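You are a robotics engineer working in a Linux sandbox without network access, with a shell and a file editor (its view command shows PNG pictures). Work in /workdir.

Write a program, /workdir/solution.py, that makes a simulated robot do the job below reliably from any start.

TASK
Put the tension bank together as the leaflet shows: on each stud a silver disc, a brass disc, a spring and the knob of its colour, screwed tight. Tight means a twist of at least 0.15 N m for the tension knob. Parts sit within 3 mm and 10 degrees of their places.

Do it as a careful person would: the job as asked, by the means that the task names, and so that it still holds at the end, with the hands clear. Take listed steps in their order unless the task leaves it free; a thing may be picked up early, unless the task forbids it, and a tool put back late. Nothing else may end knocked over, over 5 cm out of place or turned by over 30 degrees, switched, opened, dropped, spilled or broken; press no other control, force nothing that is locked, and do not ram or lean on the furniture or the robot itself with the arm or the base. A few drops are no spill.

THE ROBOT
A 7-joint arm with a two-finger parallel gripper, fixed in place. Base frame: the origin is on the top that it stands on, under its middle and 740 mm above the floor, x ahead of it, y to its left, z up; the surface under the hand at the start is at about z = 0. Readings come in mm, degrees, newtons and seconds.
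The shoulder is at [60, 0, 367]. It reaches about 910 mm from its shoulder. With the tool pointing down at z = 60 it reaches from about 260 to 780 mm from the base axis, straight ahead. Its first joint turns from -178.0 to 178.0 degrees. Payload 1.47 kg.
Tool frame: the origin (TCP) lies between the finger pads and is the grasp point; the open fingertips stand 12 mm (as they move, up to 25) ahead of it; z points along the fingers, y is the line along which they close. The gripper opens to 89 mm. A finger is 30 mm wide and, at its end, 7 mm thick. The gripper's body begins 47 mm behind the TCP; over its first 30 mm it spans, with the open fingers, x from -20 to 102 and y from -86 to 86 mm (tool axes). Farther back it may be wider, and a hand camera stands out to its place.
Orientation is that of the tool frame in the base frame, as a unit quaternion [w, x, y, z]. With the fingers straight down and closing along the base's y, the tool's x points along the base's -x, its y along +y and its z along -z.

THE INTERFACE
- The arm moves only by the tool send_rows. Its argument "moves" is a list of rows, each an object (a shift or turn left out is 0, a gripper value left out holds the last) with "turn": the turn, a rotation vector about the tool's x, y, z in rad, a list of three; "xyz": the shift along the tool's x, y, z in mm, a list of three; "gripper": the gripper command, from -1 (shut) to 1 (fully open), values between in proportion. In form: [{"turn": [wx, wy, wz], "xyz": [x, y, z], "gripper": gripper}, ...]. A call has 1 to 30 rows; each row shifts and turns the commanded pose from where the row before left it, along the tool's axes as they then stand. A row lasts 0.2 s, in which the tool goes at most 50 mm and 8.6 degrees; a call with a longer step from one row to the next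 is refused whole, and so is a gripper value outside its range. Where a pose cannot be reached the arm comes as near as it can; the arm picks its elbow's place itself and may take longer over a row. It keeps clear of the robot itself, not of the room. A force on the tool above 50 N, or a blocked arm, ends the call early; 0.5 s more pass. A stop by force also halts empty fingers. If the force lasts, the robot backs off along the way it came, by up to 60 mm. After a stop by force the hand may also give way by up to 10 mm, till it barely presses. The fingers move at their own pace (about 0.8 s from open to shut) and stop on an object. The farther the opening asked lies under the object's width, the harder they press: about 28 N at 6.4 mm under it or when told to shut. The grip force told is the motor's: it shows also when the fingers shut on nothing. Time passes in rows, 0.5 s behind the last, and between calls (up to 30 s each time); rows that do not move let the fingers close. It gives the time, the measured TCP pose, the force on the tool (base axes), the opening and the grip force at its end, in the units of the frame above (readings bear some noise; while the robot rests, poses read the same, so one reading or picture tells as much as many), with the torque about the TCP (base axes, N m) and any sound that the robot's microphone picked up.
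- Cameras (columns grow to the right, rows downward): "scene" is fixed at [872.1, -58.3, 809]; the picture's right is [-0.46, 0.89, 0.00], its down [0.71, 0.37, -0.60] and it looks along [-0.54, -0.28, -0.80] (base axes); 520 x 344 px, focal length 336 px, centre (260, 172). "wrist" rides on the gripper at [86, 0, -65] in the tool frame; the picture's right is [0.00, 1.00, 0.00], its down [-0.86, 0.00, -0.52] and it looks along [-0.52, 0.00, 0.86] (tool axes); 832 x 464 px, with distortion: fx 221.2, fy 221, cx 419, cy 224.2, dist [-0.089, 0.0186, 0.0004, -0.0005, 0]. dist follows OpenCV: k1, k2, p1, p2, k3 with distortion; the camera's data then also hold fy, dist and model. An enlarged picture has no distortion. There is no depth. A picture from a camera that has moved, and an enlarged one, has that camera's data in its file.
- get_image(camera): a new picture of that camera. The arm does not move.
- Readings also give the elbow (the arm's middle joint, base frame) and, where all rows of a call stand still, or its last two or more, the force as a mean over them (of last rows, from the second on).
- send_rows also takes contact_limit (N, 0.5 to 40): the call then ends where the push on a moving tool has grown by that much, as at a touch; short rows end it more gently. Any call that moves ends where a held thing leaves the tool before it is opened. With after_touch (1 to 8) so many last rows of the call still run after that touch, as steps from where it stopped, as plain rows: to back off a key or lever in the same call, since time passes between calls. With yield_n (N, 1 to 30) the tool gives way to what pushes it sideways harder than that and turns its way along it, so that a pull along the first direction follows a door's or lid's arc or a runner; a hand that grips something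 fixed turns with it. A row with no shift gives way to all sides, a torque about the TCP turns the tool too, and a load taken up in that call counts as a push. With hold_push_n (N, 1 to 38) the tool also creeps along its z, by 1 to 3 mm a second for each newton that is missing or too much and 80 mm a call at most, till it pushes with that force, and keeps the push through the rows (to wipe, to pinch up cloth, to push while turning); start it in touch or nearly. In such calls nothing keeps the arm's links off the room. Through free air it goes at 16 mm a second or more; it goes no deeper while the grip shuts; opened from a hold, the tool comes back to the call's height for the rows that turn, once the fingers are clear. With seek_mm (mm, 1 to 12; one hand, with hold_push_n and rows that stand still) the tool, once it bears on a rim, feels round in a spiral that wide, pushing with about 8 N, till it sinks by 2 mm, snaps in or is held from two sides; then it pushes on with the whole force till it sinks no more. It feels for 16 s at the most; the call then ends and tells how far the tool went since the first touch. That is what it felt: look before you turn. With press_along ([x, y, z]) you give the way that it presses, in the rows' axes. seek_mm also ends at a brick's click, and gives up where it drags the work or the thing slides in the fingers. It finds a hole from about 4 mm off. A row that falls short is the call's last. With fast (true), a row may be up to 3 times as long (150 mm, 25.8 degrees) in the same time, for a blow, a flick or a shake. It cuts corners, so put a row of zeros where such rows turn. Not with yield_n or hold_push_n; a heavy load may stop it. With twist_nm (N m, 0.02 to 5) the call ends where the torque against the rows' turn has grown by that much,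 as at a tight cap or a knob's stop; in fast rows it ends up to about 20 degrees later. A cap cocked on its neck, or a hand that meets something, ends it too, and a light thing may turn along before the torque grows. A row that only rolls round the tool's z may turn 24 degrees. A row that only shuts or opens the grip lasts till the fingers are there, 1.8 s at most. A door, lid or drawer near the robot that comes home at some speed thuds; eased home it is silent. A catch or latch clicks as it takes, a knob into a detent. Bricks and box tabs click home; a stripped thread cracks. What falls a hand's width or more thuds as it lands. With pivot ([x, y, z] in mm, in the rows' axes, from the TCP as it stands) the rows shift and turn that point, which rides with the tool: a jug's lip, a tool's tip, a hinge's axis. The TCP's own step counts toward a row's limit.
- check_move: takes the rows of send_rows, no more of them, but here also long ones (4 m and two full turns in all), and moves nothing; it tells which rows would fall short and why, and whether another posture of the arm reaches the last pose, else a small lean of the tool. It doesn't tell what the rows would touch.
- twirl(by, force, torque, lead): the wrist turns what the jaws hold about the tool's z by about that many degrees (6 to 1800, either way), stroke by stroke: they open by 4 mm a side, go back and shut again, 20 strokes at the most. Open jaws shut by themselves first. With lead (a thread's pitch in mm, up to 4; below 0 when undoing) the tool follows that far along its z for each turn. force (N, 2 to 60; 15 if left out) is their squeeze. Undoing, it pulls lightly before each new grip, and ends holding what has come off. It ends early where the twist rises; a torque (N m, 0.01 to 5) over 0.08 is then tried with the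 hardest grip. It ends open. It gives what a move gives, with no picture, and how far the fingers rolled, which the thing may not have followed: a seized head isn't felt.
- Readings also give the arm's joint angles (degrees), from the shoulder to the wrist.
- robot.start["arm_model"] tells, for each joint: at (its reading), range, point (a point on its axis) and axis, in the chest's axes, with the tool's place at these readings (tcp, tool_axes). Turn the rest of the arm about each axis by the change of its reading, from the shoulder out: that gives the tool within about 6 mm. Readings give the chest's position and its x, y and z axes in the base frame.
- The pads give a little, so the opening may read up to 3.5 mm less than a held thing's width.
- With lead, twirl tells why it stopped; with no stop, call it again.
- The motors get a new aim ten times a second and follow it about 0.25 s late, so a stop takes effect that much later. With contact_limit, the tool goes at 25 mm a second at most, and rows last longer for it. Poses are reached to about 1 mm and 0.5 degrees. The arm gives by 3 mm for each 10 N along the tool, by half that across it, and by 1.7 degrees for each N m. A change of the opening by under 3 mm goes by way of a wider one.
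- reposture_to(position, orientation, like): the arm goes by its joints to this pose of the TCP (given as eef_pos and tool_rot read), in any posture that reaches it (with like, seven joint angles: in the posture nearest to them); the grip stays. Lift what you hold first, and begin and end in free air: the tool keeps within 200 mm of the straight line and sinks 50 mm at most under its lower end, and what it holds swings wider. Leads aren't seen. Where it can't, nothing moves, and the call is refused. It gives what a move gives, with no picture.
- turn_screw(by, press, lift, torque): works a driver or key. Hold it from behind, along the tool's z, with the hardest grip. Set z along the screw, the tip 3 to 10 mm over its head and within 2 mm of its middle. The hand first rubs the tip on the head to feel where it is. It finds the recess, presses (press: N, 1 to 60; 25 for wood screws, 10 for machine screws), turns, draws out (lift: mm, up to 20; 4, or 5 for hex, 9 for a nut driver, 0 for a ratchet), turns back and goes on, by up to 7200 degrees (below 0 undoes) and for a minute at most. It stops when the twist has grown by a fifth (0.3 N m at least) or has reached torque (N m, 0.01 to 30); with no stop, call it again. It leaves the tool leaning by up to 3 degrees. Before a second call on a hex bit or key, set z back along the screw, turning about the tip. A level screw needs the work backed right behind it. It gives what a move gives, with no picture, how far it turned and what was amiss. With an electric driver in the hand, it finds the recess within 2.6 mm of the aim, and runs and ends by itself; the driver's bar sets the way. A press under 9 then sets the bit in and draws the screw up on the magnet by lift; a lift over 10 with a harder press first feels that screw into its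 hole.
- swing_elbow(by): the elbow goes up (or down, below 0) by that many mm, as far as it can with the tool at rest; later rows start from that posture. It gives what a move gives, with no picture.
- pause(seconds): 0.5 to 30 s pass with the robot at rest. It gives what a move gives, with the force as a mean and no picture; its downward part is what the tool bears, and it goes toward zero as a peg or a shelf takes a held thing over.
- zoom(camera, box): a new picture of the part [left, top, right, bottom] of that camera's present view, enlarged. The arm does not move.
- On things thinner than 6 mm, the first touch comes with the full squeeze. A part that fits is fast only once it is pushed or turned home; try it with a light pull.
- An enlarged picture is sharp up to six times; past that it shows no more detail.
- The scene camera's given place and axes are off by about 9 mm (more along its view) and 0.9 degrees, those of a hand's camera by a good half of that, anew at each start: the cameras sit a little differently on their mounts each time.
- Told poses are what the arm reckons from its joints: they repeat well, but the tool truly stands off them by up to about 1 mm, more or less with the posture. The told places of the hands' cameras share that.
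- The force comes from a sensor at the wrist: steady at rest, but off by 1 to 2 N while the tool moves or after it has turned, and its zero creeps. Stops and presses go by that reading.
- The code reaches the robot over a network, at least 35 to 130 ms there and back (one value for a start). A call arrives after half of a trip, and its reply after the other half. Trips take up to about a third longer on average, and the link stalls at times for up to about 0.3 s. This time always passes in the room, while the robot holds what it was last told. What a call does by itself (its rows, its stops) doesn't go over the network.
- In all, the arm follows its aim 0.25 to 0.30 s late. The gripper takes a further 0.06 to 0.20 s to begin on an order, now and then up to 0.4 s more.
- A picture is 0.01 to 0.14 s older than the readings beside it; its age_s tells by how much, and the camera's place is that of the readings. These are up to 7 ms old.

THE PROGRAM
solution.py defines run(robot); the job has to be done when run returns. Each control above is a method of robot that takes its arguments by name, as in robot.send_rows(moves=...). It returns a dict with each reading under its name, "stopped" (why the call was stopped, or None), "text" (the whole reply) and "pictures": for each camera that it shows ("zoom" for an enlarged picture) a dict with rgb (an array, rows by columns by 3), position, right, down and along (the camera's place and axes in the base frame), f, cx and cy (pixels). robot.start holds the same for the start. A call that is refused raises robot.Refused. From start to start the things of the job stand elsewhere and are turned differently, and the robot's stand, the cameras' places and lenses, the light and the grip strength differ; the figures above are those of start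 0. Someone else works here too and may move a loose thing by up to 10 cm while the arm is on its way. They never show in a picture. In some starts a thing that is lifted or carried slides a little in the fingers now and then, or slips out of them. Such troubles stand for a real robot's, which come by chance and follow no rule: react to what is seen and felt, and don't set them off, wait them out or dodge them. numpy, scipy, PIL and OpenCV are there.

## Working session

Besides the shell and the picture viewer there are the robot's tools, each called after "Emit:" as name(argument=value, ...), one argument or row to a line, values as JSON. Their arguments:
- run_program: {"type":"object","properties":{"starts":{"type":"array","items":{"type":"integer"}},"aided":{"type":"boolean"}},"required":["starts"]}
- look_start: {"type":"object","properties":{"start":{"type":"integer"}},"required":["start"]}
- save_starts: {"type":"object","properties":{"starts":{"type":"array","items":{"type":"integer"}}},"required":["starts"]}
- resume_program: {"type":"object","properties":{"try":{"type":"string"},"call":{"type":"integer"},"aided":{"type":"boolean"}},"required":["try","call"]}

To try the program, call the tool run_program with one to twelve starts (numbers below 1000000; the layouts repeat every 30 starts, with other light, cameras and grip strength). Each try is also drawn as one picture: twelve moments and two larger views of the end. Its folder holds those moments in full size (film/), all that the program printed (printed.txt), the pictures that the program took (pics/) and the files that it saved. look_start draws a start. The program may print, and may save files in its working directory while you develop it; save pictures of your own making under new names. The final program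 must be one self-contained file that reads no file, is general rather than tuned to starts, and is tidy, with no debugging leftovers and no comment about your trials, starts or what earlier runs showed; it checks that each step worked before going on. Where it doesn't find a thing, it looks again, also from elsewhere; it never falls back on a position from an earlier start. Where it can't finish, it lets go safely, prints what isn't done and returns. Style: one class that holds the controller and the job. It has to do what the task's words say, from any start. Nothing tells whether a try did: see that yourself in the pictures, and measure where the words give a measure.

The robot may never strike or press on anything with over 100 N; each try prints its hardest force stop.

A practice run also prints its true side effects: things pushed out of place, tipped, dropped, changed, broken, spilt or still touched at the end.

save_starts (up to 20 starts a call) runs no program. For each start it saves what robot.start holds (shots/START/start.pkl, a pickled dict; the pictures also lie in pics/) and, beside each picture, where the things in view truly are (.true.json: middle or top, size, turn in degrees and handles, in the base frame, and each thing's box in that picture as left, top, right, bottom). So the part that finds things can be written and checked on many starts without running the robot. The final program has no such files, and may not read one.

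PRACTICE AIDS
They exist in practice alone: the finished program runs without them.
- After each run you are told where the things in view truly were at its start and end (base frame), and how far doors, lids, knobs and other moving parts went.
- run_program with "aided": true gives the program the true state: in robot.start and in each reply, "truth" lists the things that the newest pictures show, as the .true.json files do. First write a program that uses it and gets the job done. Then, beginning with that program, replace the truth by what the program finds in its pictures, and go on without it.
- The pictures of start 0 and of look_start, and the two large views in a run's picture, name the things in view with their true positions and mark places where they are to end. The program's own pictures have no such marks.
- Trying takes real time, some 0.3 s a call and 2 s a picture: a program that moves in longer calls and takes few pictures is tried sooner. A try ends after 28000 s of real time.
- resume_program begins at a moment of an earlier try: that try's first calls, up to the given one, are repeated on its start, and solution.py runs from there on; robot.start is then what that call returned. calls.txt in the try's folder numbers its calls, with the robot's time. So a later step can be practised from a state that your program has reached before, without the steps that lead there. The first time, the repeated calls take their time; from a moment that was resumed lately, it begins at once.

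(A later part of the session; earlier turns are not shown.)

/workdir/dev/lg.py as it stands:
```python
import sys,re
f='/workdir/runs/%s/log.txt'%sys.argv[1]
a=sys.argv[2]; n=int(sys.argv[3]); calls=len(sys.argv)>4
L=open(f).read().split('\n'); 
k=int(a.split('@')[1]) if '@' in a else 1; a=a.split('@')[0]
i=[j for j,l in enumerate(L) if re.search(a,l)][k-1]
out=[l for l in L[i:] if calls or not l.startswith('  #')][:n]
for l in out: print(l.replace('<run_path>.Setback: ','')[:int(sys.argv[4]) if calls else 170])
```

```bash
cd /workdir; export OMP_NUM_THREADS=1 OPENBLAS_NUM_THREADS=1; python3 dev/lg.py 020_start117 'CHAOS stud green' 22 | grep -v scan | cut -c1-170; python3 dev/lg.py 020_start90 'CHAOS stud red' 18 | cut -c1-170; python3 dev/lg.py 020_start68 'CHAOS drop green' 16 | cut -c1-250;  python3 dev/lg.py 020_start64 'CHAOS drop green' 22 | cut -c1-250
```

```text
CHAOS stud green 2
SETBACK chaos
SEARCH green [502 -30 133]
FEEL green 2 1
FOUND 5 green [503.8 -29.9 68.0] ax[0.00 0.00 1.00] s1.00
MOUNT green 1
 pic 135 examine [441 -25 171 -4 5]
 pic 136 examine [497 -41 188 56 -20]
 pic 137 examine [499 -18 188 -64 -20]
 pic 138 examine [391 -52 107 11 45]
SETBACK a green knob is not where it was
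MOUNT green 1
SEARCH green [481 -7 0]
CHAOS stud red 3
SETBACK chaos
SEARCH red [255 -333 132]
 pic 135 scan [220 -279 206 -59 10]
 pic 136 scan [219 -278 136 -59 10]
 pic 137 scan [278 -284 136 -52 10]
FOUND 3 red [237.3 -334.0 43.3] ax[0.87 -0.06 -0.49] s0.53
MOUNT red 2
 pic 138 examine [205 -282 142 -62 5]
 pic 139 examine [225 -336 158 -2 -20]
 pic 140 examine [240 -322 158 -122 -20]
 pic 141 examine [150 -283 99 -32 35]
 pic 142 scan [204 -278 206 -62 10]
SETBACK a red knob is not where it was
MOUNT red 2
SEARCH red [354 -335 0]
 pic 143 scan [309 -288 206 -49 10]
FOUND 1 red [237.3 -334.5 43.3] ax[0.88 0.08 -0.47] s0.67
CHAOS drop green
SETBACK chaos
SEARCH green [432 311 121]
 pic 198 scan [382 266 197 40 10]
FOUND 1 green [414.1 280.4 22.0] ax[-0.00 -1.00 0.07] s0.52
MOUNT green 1
 pic 199 examine [366 239 112 38 5]
 pic 200 examine [419 262 130 98 -20]
 pic 201 examine [396 285 130 -22 -20]
 pic 202 examine [322 205 114 38 35]
A green [413.9 281.2 22.0] ax[0.00 -1.00 0.00] s0.52 TRUE tension knob d[0.1 0.8 -0.0] tilt 90
GRASP green [413.9 281.2 22.0] ax[0.00 -1.00 0.00] s0.52 [412.4 266.0 41.1 83.5 55.0] 46 True TRUE tension knob d[0.1 0.8 -0.0] tilt 90
 pic 203 pick [412 266 79 83 55]
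GRASP green [414.1 281.2 24.4] ax[-0.00 -1.00 -0.03] s0.52 [412.6 266.7 39.2 83.5 55.0] 46 False TRUE tension knob d[-0.1 0.8 -2.4] tilt 90
 pic 204 thread_on [425 346 127 43 -37]
HOLD green [-4.2 0.0 20.6] ax[-0.60 0.00 -0.80] s0.00 -> green [-0.4 0.2 16.3] ax[-0.58 0.06 -0.81] s0.00 [0.34 0.24 0.23 0.03 0.00 0.35 0.23 0.24 0.00 0.03 0.35 0.22 0.2
CHAOS drop green
SETBACK chaos
SEARCH green [252 -307 120]
 pic 112 scan [190 -276 207 -28 10]
 pic 113 scan [219 -274 136 -60 10]
 pic 114 scan [276 -280 136 -52 10]
FOUND 3 green [371.0 -312.7 42.0] ax[0.08 0.99 0.12] s0.55
MOUNT green 1
 pic 115 examine [324 -268 142 -45 5]
A green [370.7 -313.9 42.0] ax[0.12 0.99 -0.00] s0.55 TRUE tension knob d[0.3 -0.1 0.0] tilt 90
GRASP green [370.7 -313.9 42.0] ax[0.12 0.99 -0.00] s0.55 [374.2 -293.9 57.7 79.7 -30.0] 46 True TRUE tension knob d[0.3 -0.1 0.0] tilt 90
 pic 116 pick [374 -294 96 80 -30]
SETBACK found no way to take a green knob
MOUNT green 1
 pic 117 examine [324 -269 141 -45 5]
A green [370.7 -314.0 42.0] ax[0.12 0.99 0.00] s0.55 TRUE tension knob d[0.3 -0.0 0.0] tilt 90
GRASP green [370.7 -314.0 42.0] ax[0.12 0.99 0.00] s0.55 [371.1 -296.8 58.4 89.7 -30.0] 46 True TRUE tension knob d[0.3 -0.0 0.0] tilt 90
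 pic 118 pick [371 -297 96 90 -30]
GRASP green [371.2 -314.0 42.1] ax[0.12 0.99 -0.01] s0.55 [371.5 -298.5 59.2 -90.3 60.0] 46 True TRUE tension knob d[-0.2 0.0 -0.1] tilt 90
 pic 119 pick [371 -298 97 -90 60]
GRASP green [370.8 -313.9 42.4] ax[0.11 0.99 -0.05] s0.55 [371.1 -296.8 56.8 -90.3 60.0] 46 False TRUE tension knob d[0.2 -0.1 -0.4] tilt 90
 pic 120 thread_on [397 -347 129 -46 -33]
```

```bash
cd /workdir; ls; ls dev dev/src; wc -l dev/src/*; cat dev/mk.sh
```

```text
dev
pics
runs
shots
solution.py
start0
dev:
ba.py
base.py
carve.py
dl.py
dome.pkl
hand.py
lg.py
lg.sh
lib.py
m.png
m0.png
m1.png
m2.png
mk.sh
mkres.py
mont.py
o0.txt
o1.txt
room.py
scene0.png
scene1.png
scene2.png
shape.py
sm.py
src
src_017
src_018
src_v1
sub.py
t_bank.py
t_cal.py
t_col.py
t_col2.py
t_det.py
t_dome.py
t_drag.py
t_draw.py
t_false.py
t_fit.py
t_hold.py
t_hole.py
t_ik.py
t_lab.py
t_notice.py
t_odd.py
t_shape.py
t_share.py
t_sit.py
t_start.py
t_survey.py
why.py

dev/src:
a_geom.py
b_pics.py
c_fit.py
d_find.py
e_class.py
f_job.py
z_data.py
z_dev.py
z_exp.py
  234 dev/src/a_geom.py
  123 dev/src/b_pics.py
  140 dev/src/c_fit.py
  114 dev/src/d_find.py
  338 dev/src/e_class.py
  603 dev/src/f_job.py
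   46 dev/src/z_data.py
   93 dev/src/z_dev.py
   85 dev/src/z_exp.py
 1776 total
cd /workdir; cat dev/src/{a_geom,b_pics,c_fit,d_find,e_class,f_job}.py ${1:+dev/src/$1.py} > solution.py; python3 -c "import solution"; python3 -m pyflakes solution.py 2>/dev/null; date
```

```bash
cd /workdir; cat dev/src/a_geom.py dev/src/e_class.py
```

```text
"""Assemble the thread tension bank: two discs, a spring and a tight knob on each stud.

Lengths are in mm and angles in degrees. A tool pose is (x, y, z, heading, tilt) with the
closing line level: the heading is the side that the hand camera is on, and a positive
tilt lifts the camera. The bank's frame has its origin on the table under the plate's
middle, x from the yellow stud to the blue one and y toward the leaflet. The board's frame
is the bank's as first found; the mat, the pegs and the furniture are given in it.
"""
from functools import partial
from itertools import islice
from types import SimpleNamespace as Record

import cv2
import numpy as np
from scipy.ndimage import map_coordinates
from scipy.optimize import least_squares
from scipy.spatial.transform import Rotation

UP = np.array([0.0, 0.0, 1.0])
SHOULDER = np.array([60.0, 0.0, 367.0])
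JOINT_RANGES = ((-160, 160), (-70, 112), (-60, 60), (33, 177), (-85, 85), (-88, 170), (-160, 160))
ARM_RADIUS = 48.0
ROBOT_STAND = (-145, 145, -145, 225, -50, 105)
ROBOT_POSTS = (((60, 0), 75, 400), ((-100, 170), 60, 2000))
TRAVEL_HEIGHT, HOVER = 120.0, 105.0
SQUARE = 0.16  # the most of a part's axis that may lie along the closing line in a true grasp

COLOURS = ("yellow", "green", "red", "blue")
STUD_X = (-97.5, -32.5, 32.5, 97.5)
MAT_TOP, PEG_TOP, PLATE_TOP, STUD_TOP, THREAD_START = 8.0, 16.0, 28.0, 67.0, 60.0
MAT = (-430, 430, -190, 130, -50, MAT_TOP)
PLATE = (-130, 130, -42.5, 42.5, -50, PLATE_TOP)
PEGS = np.array([[x, y, 0.0] for x in (-260, -195, 195, 260) for y in (20, 85)])
SHELF = (235, 2000, 140, 2000, 325, 2000)
WALL = (-2000, 2000, 375, 2000, -50, 2000)
GUIDES = np.array([[x + 22, 24.0, PLATE_TOP] for x in STUD_X])
LABELS = np.array([[x, -32.0, PLATE_TOP] for x in STUD_X])
LABEL_SIZE = (28.0, 12.0)
TIGHT = 0.15
LEAFLET_WIDTH, LEAFLET_LENGTH = 420.0, 297.0

# A profile lists (radius, height over the part's middle) from the lower lip of the hole,
# round the outside, to the upper lip. The pads take the part at the height "grip". Let go
# at a lean of up to "steady", it settles upright.
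SILVER = Record(profile=[(3.2, -2.5), (16, -2.5), (16, 0.4), (3.2, 2.4)],
                radius=16, half=2.5, grip=-1.0, seat=28.0, steady=70, least_score=0.4)
BRASS = Record(profile=[(3.2, -2.4), (16, -0.5), (16, 2.5), (3.2, 2.5)],
               radius=16, half=2.5, grip=1.0, seat=33.0, steady=70, least_score=0.5)
SPRING = Record(profile=[(9, -8), (10.4, -7.7), (6.7, 7.3), (5.4, 7.9)],
                radius=11, half=8, grip=-0.5, seat=38.0, steady=20, least_score=0.45)
KNOB = Record(profile=[(3.2, -8), (8, -8), (14, -3), (14, 7), (3.2, 8)],
              radius=14, half=8, grip=2.0, seat=54.0, steady=25, least_score=0.45)
DISCS = ("silver", "brass")
SHAPES = {"silver": SILVER, "brass": BRASS, "spring": SPRING, **dict.fromkeys(COLOURS, KNOB)}
NAMES = {"silver": "silver disc", "brass": "brass disc", "spring": "spring", **{c: f"{c} knob" for c in COLOURS}}


# ---------------------------------------------------------------- geometry

def unit(vectors):
    return vectors / np.maximum(np.linalg.norm(vectors, axis=-1, keepdims=True), 1e-9)


def dot(a, b):
    return np.sum(a * b, axis=-1, keepdims=True)


def wrap(angle):
    return (angle + 180.0) % 360.0 - 180.0


def angle_between(a, b):
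    return float(np.degrees(np.arccos(np.clip(a @ b, -1, 1))))


def square_to(axis):
    """Two directions square to an axis and to each other."""
    first = unit(np.cross(axis, [0.6, 0.8, 0.01]))
    return np.array([first, np.cross(axis, first)])


def direction(vector):
    return np.degrees(np.arctan2(vector[..., 1], vector[..., 0]))


def bearing(point):
    """Direction in which a point lies from the shoulder."""
    return direction(point[..., :3] - SHOULDER)


def turned(yaw):
    return Rotation.from_euler("z", yaw, degrees=True).as_matrix()


def leaning(yaw, lean):
    return Rotation.from_euler("xz", np.stack([-lean, yaw], -1), degrees=True).as_matrix()


def to_room(frame, points):
    return np.asarray(points, float) @ turned(frame.yaw).T + frame.origin


def to_frame(frame, points):
    return (points - frame.origin) @ turned(frame.yaw)


def top_of(kind):
    """The height that a part reaches on its stud; a knob's, before it is screwed down."""
    return (THREAD_START if kind in COLOURS else SHAPES[kind].seat) + 2 * SHAPES[kind].half


def table_of(*columns):
    """Every combination of the given values, as flat arrays."""
    return [grid.ravel().astype(float) for grid in np.meshgrid(*columns, indexing="ij")]


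def tool_axes(heading, tilt):
    """The tool's x, y and z as the columns of a matrix, for one pose or for many."""
    h, t = np.broadcast_arrays(np.radians(heading), np.radians(tilt))
    x = np.stack([np.cos(h) * np.cos(t), np.sin(h) * np.cos(t), np.sin(t)], -1)
    y = np.stack([np.sin(h), -np.cos(h), 0 * h], -1)
    return np.stack([x, y, np.cross(x, y)], -1)


def poses_with(tool_point, point, heading, tilt):
    """The poses that bring a point of the tool's frame to a point of the room."""
    offset = (tool_axes(heading, tilt) @ np.asarray(tool_point, float)[..., None])[..., 0]
    return np.column_stack([point - offset, heading, tilt])


def upright_tilt(held_axis):
    """The tilt at which a part stands upright, given its axis in the tool's frame."""
    return wrap(np.degrees(np.arctan2(held_axis[..., 0], -held_axis[..., 2])) - 14) + 14


def raised(pose, by):
    return pose + np.array([0, 0, by, 0, 0])


def aloft(poses):
    return np.maximum(poses, [-np.inf, -np.inf, TRAVEL_HEIGHT, -np.inf, -np.inf])


def between(first, last, step):
    """Poses along the straight line to the last one, no more than a row apart."""
    change = last - first
    change[3] = wrap(change[3])
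    rows = max(np.linalg.norm(change[:3]) / step, np.linalg.norm(change[3:]) / 7.0, 1)
    return np.linspace(first, first + change, int(np.ceil(rows)) + 1)[1:]


def fingertip(width):
    """How far the fingertips stand ahead of the TCP at an opening."""
    return np.sqrt(55.0 ** 2 - ((width - 18) / 2) ** 2) - 30.0


def hand_boxes(narrow, wide):
    """Boxes in the tool's frame round the hand, its fingers anywhere between two openings."""
    tip = fingertip(narrow)
    boxes = []
    for thick, low, high in ((7, tip - 17, tip), (14, tip - 48, tip - 17), (30, -47, tip - 44)):
        near, far = narrow / 2, wide / 2 + thick
        boxes += [(-15, 15, near, far, low, high), (-15, 15, -far, -near, low, high)]
    knuckles = 54 + 0.37 * wide
    return boxes + [(-18, 18, -knuckles, knuckles, -85, -43), (-27, 27, -52, 52, -75, -47),
                    (-38, 38, -52, 52, -150, -75), (-57, -30, -18, 18, -128, -76),
                    (35, 75, -16, 16, -125, -82), (68, 108, -16, 16, -92, -50)]


def box_points(box, spacing):
    """A grid of points over the faces of a box."""
    low, high = np.reshape(box, (3, 2)).T
    counts = np.ceil((high - low) / spacing).astype(int) + 1
    points = np.column_stack(table_of(*map(np.linspace, low, high, counts)))
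    return points[np.any(np.isclose(points, low) | np.isclose(points, high), axis=1)]


def drum_points(place, radius, low, high):
    """Points round both ends of an upright cylinder."""
    turns, heights = table_of(np.linspace(0, 2 * np.pi, 20), [low, high])
    return np.column_stack([place[0] + radius * np.cos(turns), place[1] + radius * np.sin(turns), heights])


def box_distance(points, box):
    low, high = np.reshape(box, (3, 2)).T
    beyond = np.maximum(low - points, points - high)
    return np.linalg.norm(np.maximum(beyond, 0), axis=-1) + np.minimum(beyond.max(-1), 0)


def arm_chain(model, joints):
    """Points on the joints' axes, those axes, and the tool's place and axes, for many postures."""
    turn = np.tile(np.eye(3), (len(joints), 1, 1))
    shift = np.tile(SHOULDER * UP, (len(joints), 1))
    points, axes = [], []
    for point, axis, change in zip(model["point"], model["axis"], np.radians(joints - model["at"]).T):
        points.append(turn @ point + shift)
        axes.append(turn @ axis)
        turn = Rotation.from_rotvec(axes[-1] * change[:, None]).as_matrix() @ turn
        shift = points[-1] - turn @ point
    return np.stack(points, 1), np.stack(axes, 1), turn @ model["tcp"] + shift, turn @ np.transpose(model["tool_axes"])


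def postures_for(model, poses):
    """Joint angles for poses, with the elbow up and the wrist unflipped, and which of them reach."""
    side = bearing(poses)
    twist, wanted = wrap(poses[:, 3] - side), tool_axes(poses[:, 3], poses[:, 4])
    joints = np.tile([0.0, 25, 0, 120, 0, 35, 0], (len(poses), 1))
    joints[:, [0, 5, 6]] += np.column_stack([side, -poses[:, 4] * np.cos(np.radians(twist)), -twist])
    plain = 1e-4 * np.array([0, 0, 2, 0, 1, 0, 0])
    for _ in range(30):
        points, axes, at, tool = arm_chain(model, joints)
        miss = np.hstack([(poses[:, :3] - at) / 300, Rotation.from_matrix(wanted @ tool.swapaxes(1, 2)).as_rotvec()])
        slopes = np.concatenate([np.cross(axes, at[:, None] - points) / 300, axes], -1)
        steps = np.linalg.solve(slopes @ slopes.swapaxes(1, 2) + np.diag(plain + 3e-4),
                                slopes @ miss[..., None] - (plain * np.radians(joints))[..., None])[..., 0]
        joints += np.degrees(steps) / np.maximum(np.abs(steps).max(1, keepdims=True) / 0.25, 1)
    low, high = np.transpose(JOINT_RANGES)
    return joints, (np.abs(miss).max(1) < 3e-3) & ((joints > low) & (joints < high)).all(1)


def arm_balls(model, joints):
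    """Middles of balls that cover the arm from the hand to the elbow, for many postures."""
    points, axes, _, tool = arm_chain(model, joints)
    wrist, flange, forearm, aside = points[:, 4], points[:, 6], axes[:, 4], axes[:, 5]
    spans = ((flange, flange - 105 * tool[..., 2], 4), (wrist, wrist - 340 * forearm, 9),
             (wrist - 50 * aside, wrist - 35 * aside - 120 * forearm, 4), (points[:, 3], points[:, 2], 2))
    return np.concatenate([np.linspace(*span, axis=1) for span in spans], 1)


def tool_reading(reply):
    w, x, y, z = reply["tool_rot"]
    return np.array(reply["eef_pos"], float), Rotation.from_quat([x, y, z, w]).as_matrix()




class Setback(RuntimeError):
    """A step did not work out; it may be tried again."""


class Missing(Setback):
    """A part is nowhere to be seen."""


class TensionBank:
    """The controller and the job."""

    def __init__(self, robot):
        self.robot = robot
        self.reply = robot.start
        self.arm = robot.start["arm_model"]
        self.adopt_reading()
        self.opening = robot.start["gripper_width"]
        camera = view_of(robot.start["pictures"]["wrist"])
        self.camera_origin = (camera.origin - self.aim) @ self.aim_axes
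        self.camera_axes = self.aim_axes.T @ camera.axes
        self.lens = Record(focal=camera.focal, middle=camera.middle, size=camera.rgb.shape[1::-1])
        self.white = np.ones(3, np.float32)
        self.board = self.bank = None
        self.leaflet = Record(origin=np.array([0.0, 150.0, 0.0]), yaw=0.0, lean=27.0, width=620.0)
        self.parts = []
        self.stacks = [[] for _ in STUD_X]
        self.held = None
        self.spoilt_places = []

    # ------------------------------------------------------------ the work place

    def stud(self, index, height):
        return to_room(self.bank, [STUD_X[index], 0, height])

    def stack_top(self, index):
        return max(map(top_of, self.stacks[index]), default=PLATE_TOP)

    def ground(self, points):
        """Height of the table, the mat or the plate under points."""
        return np.max([box[5] * (box_distance(to_frame(frame, points) * [1, 1, 0], box) < 1.0)
                       for frame, box in ((self.board, MAT), (self.bank, PLATE))], 0)

    def support(self, kind, point):
        """Height of what a part at this point would rest on."""
        for index in range(len(STUD_X)):
            if np.linalg.norm((point - self.stud(index, 0))[:2]) < 6:
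                return max(self.stack_top(index), THREAD_START if kind in COLOURS else 0)
        on_peg = np.linalg.norm((to_frame(self.board, point) - PEGS)[:, :2], axis=1).min() < 9
        return PEG_TOP if on_peg and kind in DISCS else float(self.ground(point))

    def furniture_distance(self, points):
        """Distance from the leaflet, the wall and its shelves, and the robot's own stand."""
        local = to_frame(self.board, points)
        sheet = (local - self.leaflet.origin) @ leaning(self.leaflet.yaw, self.leaflet.lean)
        half = self.leaflet.width / 2
        mirrored = np.abs(local) * [1, 0, 0] + local * [0, 1, 1]
        posts = [np.maximum(np.linalg.norm(points[..., :2] - place, axis=-1) - radius, points[..., 2] - top)
                 for place, radius, top in ROBOT_POSTS]
        return np.min([box_distance(sheet, (-half, half, 0, 300, 0, LEAFLET_LENGTH)) - 4,
                       box_distance(mirrored, SHELF), box_distance(local, WALL),
                       box_distance(points, ROBOT_STAND), *posts], 0)

    def uprights(self, skip):
        """x, y, radius and top of the small things, but for the part or the stack's stud to skip."""
        things = [(*peg[:2], 9, 21) for peg in to_room(self.board, PEGS)]
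        things += [(*guide[:2], 6, 38) for guide in to_room(self.bank, GUIDES)]
        for index, stack in enumerate(self.stacks):
            place = self.stud(index, 0)[:2]
            things += [(*place, SHAPES[kind].radius + 1.5, top_of(kind)) for kind in stack]
            if skip is not stack:
                things.append((*place, 8, STUD_TOP + 3))
        for part in self.parts:
            shape = SHAPES[part.kind]
            if part is not skip:
                level = abs(part.axis[2]) > 0.95
                things.append((*part.centre[:2], shape.radius + (2 if level else 4),
                               part.centre[2] + 2 + (shape.half if level else shape.radius)))
        return np.array(things, float)

    def distance(self, points, skip=None):
        """Distance from the furniture and, for points that are low, from the work and the table."""
        distances = self.furniture_distance(points)
        near = points[..., 2] < top_of("red") + ARM_RADIUS
        low, things = points[near], self.uprights(skip)
        aside = np.linalg.norm(low[:, None, :2] - things[:, :2], axis=-1) - things[:, 2]
        small = np.maximum(aside, low[:, 2:] - things[:, 3]).min(1)
        flat = np.min([box_distance(to_frame(self.board, low), MAT),
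                       box_distance(to_frame(self.bank, low), PLATE), low[:, 2]], 0)
        distances[near] = np.min([distances[near], small, flat - 1.0], 0)
        return distances

    def hand_clearance(self, ats, axes, narrow, wide, skip=None):
        """Least distance of the hand from the things round it, over places and axes of the tool."""
        boxes = hand_boxes(narrow, wide)
        across, sides, rises = table_of(np.arange(-15, 16, 5), [-1, 1], [5, 12, 20, 30])
        flanks = [across, sides * (wide / 2 + np.maximum(7 + 0.6 * rises, 13)), fingertip(wide) - rises]
        tips = np.vstack([np.column_stack(flanks), *(box_points(box, 5) for box in boxes[:2])])
        rest = np.vstack([box_points(box, 9 if k < 4 else 16) for k, box in enumerate(boxes[2:])])
        margins = np.r_[np.zeros(len(tips)), np.full(len(rest), 2.0)]
        hand = np.vstack([tips, rest]) @ axes.swapaxes(1, 2) + ats[:, None]
        return (self.distance(hand, skip) - margins).min()

    def clearance(self, poses, narrow, wide, skip=None):
        poses = np.atleast_2d(poses)
        return self.hand_clearance(poses[:, :3], tool_axes(poses[:, 3], poses[:, 4]), narrow, wide, skip)

    def arm_clearance(self, joints):
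        return self.distance(arm_balls(self.arm, joints)).min(1) - ARM_RADIUS

    def workable(self, poses):
        """Which poses the arm can take, and rise from to the height at which it travels."""
        joints, reached = postures_for(self.arm, np.vstack([poses, aloft(poses)]))
        return (reached & (self.arm_clearance(joints) > 0)).reshape(2, -1).all(0)

    # ------------------------------------------------------------ moving

    def adopt_reading(self):
        """Take the tool's pose as read for the pose that the next rows start from."""
        self.aim, self.aim_axes = tool_reading(self.reply)
        closing, camera = self.aim_axes[:, 1], self.aim_axes[:, 0]
        angles = np.arctan2([closing[0], camera[2]], [-closing[1], -self.aim_axes[2, 2]])
        self.pose = np.r_[self.aim, np.degrees(angles)]

    def rows_through(self, poses):
        rows, at, axes = [], self.aim, self.aim_axes
        for pose in poses:
            next_axes = tool_axes(*pose[3:])
            rows.append({"xyz": ((pose[:3] - at) @ axes).tolist(),
                         "turn": Rotation.from_matrix(axes.T @ next_axes).as_rotvec().tolist()})
            at, axes = pose[:3], next_axes
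        return rows

    def move(self, goal, step=40.0, touch=None):
        """Go straight to a pose. With touch, tell whether the way was free of contact."""
        poses = between(self.pose, goal, step)
        limit = {} if touch is None else {"contact_limit": touch}
        for first in range(0, len(poses), 28):
            share = poses[first:first + 28]
            self.reply = self.robot.send_rows(moves=self.rows_through(share) + [{}], **limit)
            at, axes = tool_reading(self.reply)
            stopped = self.reply["stopped"]
            hindered = any(words in self.reply["text"] for words in ("out of reach", "leant on"))
            if stopped or hindered or np.linalg.norm(at - share[-1, :3]) > 4:
                self.adopt_reading()
                if touch is not None and stopped and "force on the tool changed" in stopped:
                    return False
                raise Setback(f"a move ended early ({stopped or 'it was hindered'})")
            self.pose = share[-1]
            wanted = tool_axes(*self.pose[3:])
            error = Rotation.from_matrix(wanted.T @ axes).as_rotvec()
            self.aim = self.pose[:3] + 0.3 * (at - self.pose[:3])
            self.aim_axes = wanted @ Rotation.from_rotvec(0.3 * error).as_matrix()
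        return True

    def set_opening(self, width):
        self.opening = width
        self.reply = self.robot.send_rows(moves=[{"gripper": float(np.clip(width / 44.5 - 1, -1, 1))}])
        return self.reply["gripper_width"]

    def rise(self):
        if self.pose[2] < TRAVEL_HEIGHT - 3:
            self.move(aloft(self.pose))

    def route(self, goal, opening):
        """Poses and postures of a clear way by the joints to over a pose, or None."""
        first, last = self.pose.copy(), aloft(goal)
        for pose in (first, last):
            pose[3] = bearing(pose) + wrap(pose[3] - bearing(pose))
        front = to_room(self.board, [0, -60, 190])
        ways = [[last], [raised((first + last) / 2, 40), last], [np.r_[front, bearing(front), 0], last],
                [np.r_[front, first[3:]], np.r_[front, last[3:]], last], np.linspace(first, last, 4)[1:]]

        def room(joints):
            return min(self.hand_clearance(*arm_chain(self.arm, joints)[2:], opening, opening),
                       self.arm_clearance(joints).min())

        present = np.array([self.reply["joint angles"]], float)
        needed = min(room(present), 1) - 1
        for way in ways:
            postures, reached = postures_for(self.arm, np.array(way))
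            corners = np.vstack([present, postures])
            if reached.all() and all(room(np.linspace(a, b, int(np.abs(b - a).max() / 4) + 4)) >= needed
                                     for a, b in zip(corners, corners[1:])):
                return list(zip(way, postures))
        return None

    def travel(self, goal, opening):
        """Go up, across by the joints and down to a pose; tell whether there was a way."""
        self.rise()
        way = self.route(goal, opening)
        if way is None:
            return False
        for pose, posture in way:
            x, y, z, w = Rotation.from_matrix(tool_axes(*pose[3:])).as_quat().tolist()
            try:
                self.reply = self.robot.reposture_to(position=pose[:3].tolist(), orientation=[w, x, y, z],
                                                     like=posture.tolist())
            except self.robot.Refused:
                return False
            self.adopt_reading()
            if self.reply["stopped"]:
                raise Setback(f"a move ended early ({self.reply['stopped']})")
        if goal[2] < self.pose[2] - 3:
            if not self.in_reach(goal):
                return False
            self.move(goal)
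        return True

    def in_reach(self, goal):
        """Whether the robot finds the straight way from here to a pose in its reach."""
        rows = self.rows_through(between(self.pose, goal, 20.0))
        return "every row is in reach" in self.robot.check_move(moves=rows)["text"]

    # ------------------------------------------------------------ looking

    def look(self, centre=None, half=45.0):
        """A picture from the hand camera; with a centre, enlarged to show that much round it."""
        at, axes = tool_reading(self.reply)
        origin, camera_axes = at + axes @ self.camera_origin, axes @ self.camera_axes
        if centre is None:
            picture = self.robot.get_image(camera="wrist")["pictures"]["wrist"]
        else:
            local = (centre - origin) @ camera_axes
            size = np.array(self.lens.size, float)
            rows = 2 * half * self.lens.focal[0] * np.linalg.norm(local) / local[2] ** 2
            extent = size * np.clip(rows / size[1], 1 / 6, 1)
            middle = local[:2] / local[2] * self.lens.focal + self.lens.middle
            corner = np.clip(middle - extent / 2, 0, size - extent)
            box = [int(value) for value in (*corner, *(corner + extent))]
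            picture = self.robot.zoom(camera="wrist", box=box)["pictures"]["zoom"]
        view = view_of(picture)
        view.rgb /= self.white
        view.origin, view.axes, view.tool = origin, camera_axes, (at, axes)
        width = self.reply["gripper_width"]
        return masked(view, [box_points(box, 10) @ axes.T + at for box in hand_boxes(width - 1, width + 2)[:7]])

    def face(self, point, distance, twist=0.0, tilt=5.0):
        """Bring the hand camera to look at a point, as nearly in the wished way as can be."""
        twists, tilts, extra = table_of(np.arange(-180, 180, 15), np.arange(-30, 61, 10), [0, 50])
        cost = (twists / 50) ** 2 + (tilts / 15) ** 2 + extra / 25
        sight = np.array([-np.sin(np.radians(12)), 0, np.cos(np.radians(12))])
        poses = poses_with(self.camera_origin + (distance + extra)[:, None] * sight, point,
                           bearing(point) + twist + twists, tilt + tilts)
        usable = self.workable(poses) & (poses[:, 2] > 95) & (poses[:, 4] < 66)
        width = max(self.opening, self.reply["gripper_width"])
        poses = poses[usable][np.argsort(cost[usable])]
        clear = (pose for pose in poses if self.clearance(pose, width, width) > 5)
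        if not any(self.travel(pose, width) for pose in islice(clear, 12)):
            raise Setback("found no pose to look from")

    def find_bank(self):
        """Find the bank roughly: from where the hand is, from the scene camera, then by looking round."""
        def views():
            yield view_of(self.robot.start["pictures"]["wrist"])
            yield view_of(self.robot.start["pictures"]["scene"])
            side = bearing(self.pose)
            drawn_in = SHOULDER + turned(side) @ [330, 0, -60]
            self.move(np.r_[drawn_in, self.pose[3:]])
            yield view_of(self.robot.get_image(camera="scene")["pictures"]["scene"])
            for twist in np.copysign(1, wrap(self.pose[3] - side)) * np.array([120, 60, 0, -60, -120]):
                self.move(np.r_[drawn_in, side + twist, 15])
                yield self.look()

        self.board = self.bank = next(filter(None, map(spot_bank, views())), None)
        if self.bank is None:
            raise Setback("did not find the bank")

    def calibrate(self):
        """Measure the bank's place, the hand camera's mount and its white from the labels."""
        self.face(to_room(self.bank, LABELS.mean(0)), 260)
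        view = self.look()
        self.board = self.bank = rough = spot_bank(view) or self.bank
        plate = resample(view, to_room(rough, level_grid(np.arange(-110, 110), np.arange(-18, 30), PLATE_TOP)))[0]
        white = np.median(plate.reshape(-1, 3), 0) * self.white
        self.white = (white / white.mean()).astype(np.float32)
        views = []
        for x, twist, tilt, distance in ((0, 0, 0, 240), (-110, -100, 5, 170), (110, -60, 5, 170), (0, 0, 25, 170),
                                         (0, 0, -20, 170), (-110, 60, 5, 170), (110, 100, 5, 170)):
            self.face(to_room(rough, LABELS.mean(0) + [x, 0, 0]), distance, twist, tilt)
            views.append(self.look())
        for slack in (5.5, 2.5):
            count, error = self.fit_mount(views, slack)
        if count < 12 or error > 0.6:
            raise Setback("the sightings of the labels are too few, or disagree")

    def fit_mount(self, views, slack):
        """Correct the camera's mount and the bank's place; return the number of sightings and their misfit."""
        sightings = []
        for view in views:
            at, axes = view.tool
            view.origin, view.axes = at + axes @ self.camera_origin, axes @ self.camera_axes
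            sightings += [(at, axes, unit(seen - view.origin) @ view.axes, LABELS[k])
                          for k, seen in spot_labels(view, self.bank, slack).items()]
        if len(sightings) < 6:
            raise Setback("did not see enough of the bank's labels")
        ats, axes, rays, labels = map(np.array, zip(*sightings))

        def corrected(change):
            return (self.camera_origin + change[:3],
                    self.camera_axes @ Rotation.from_rotvec(change[3:6], degrees=True).as_matrix(),
                    Record(origin=self.bank.origin + [*change[6:8], 0], yaw=self.bank.yaw + change[8]))

        def misfit(change):
            camera_origin, camera_axes, bank = corrected(change)
            eyes, sights = ats + axes @ camera_origin, (axes @ (rays @ camera_axes.T)[..., None])[..., 0]
            hits = eyes + sights * (PLATE_TOP - eyes[:, 2:]) / sights[:, 2:]
            return np.r_[(hits - to_room(bank, labels))[:, :2].ravel(), 0.02 * change[:3], 0.2 * change[3:6]]

        solution = least_squares(misfit, np.zeros(9), loss="soft_l1", f_scale=0.4)
        self.camera_origin, self.camera_axes, self.bank = corrected(solution.x)
        self.board = self.bank
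        return len(sightings), np.median(np.abs(solution.fun))

    def follow_bank(self, view, index, slack=1.2):
        """Bring the place of the bank, which lies loose, up to date; tell whether a label shows."""
        seen = spot_labels(view, self.bank, slack)
        if seen:
            yaw = self.bank.yaw
            if len(seen) > 1:
                turn = wrap(direction(seen[max(seen)] - seen[min(seen)]) - yaw)
                yaw += turn if abs(turn) > 0.8 / (max(seen) - min(seen)) else 0.0
            origins = [point - turned(yaw) @ LABELS[k] for k, point in seen.items()]
            weights = [0.25 ** abs(k - index) for k in seen]
            self.bank = Record(origin=np.average(origins, 0, weights), yaw=yaw)
        return bool(seen)

    def refind_bank(self, index):
        """Go and look at the labels, for when they do not show from over a stud."""
        for distance, twist in ((190, 0), (280, 45), (280, -45)):
            self.face(to_room(self.bank, LABELS[index]), distance, twist, tilt=-10)
            rough = spot_bank(self.look())
            if rough and np.abs(to_room(rough, LABELS) - to_room(self.bank, LABELS)).max() > 6:
                self.bank = rough
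            elif self.follow_bank(self.look(to_room(self.bank, LABELS[index]), 80), index, slack=2.0):
                return
        raise Setback("cannot see where the bank is")
```

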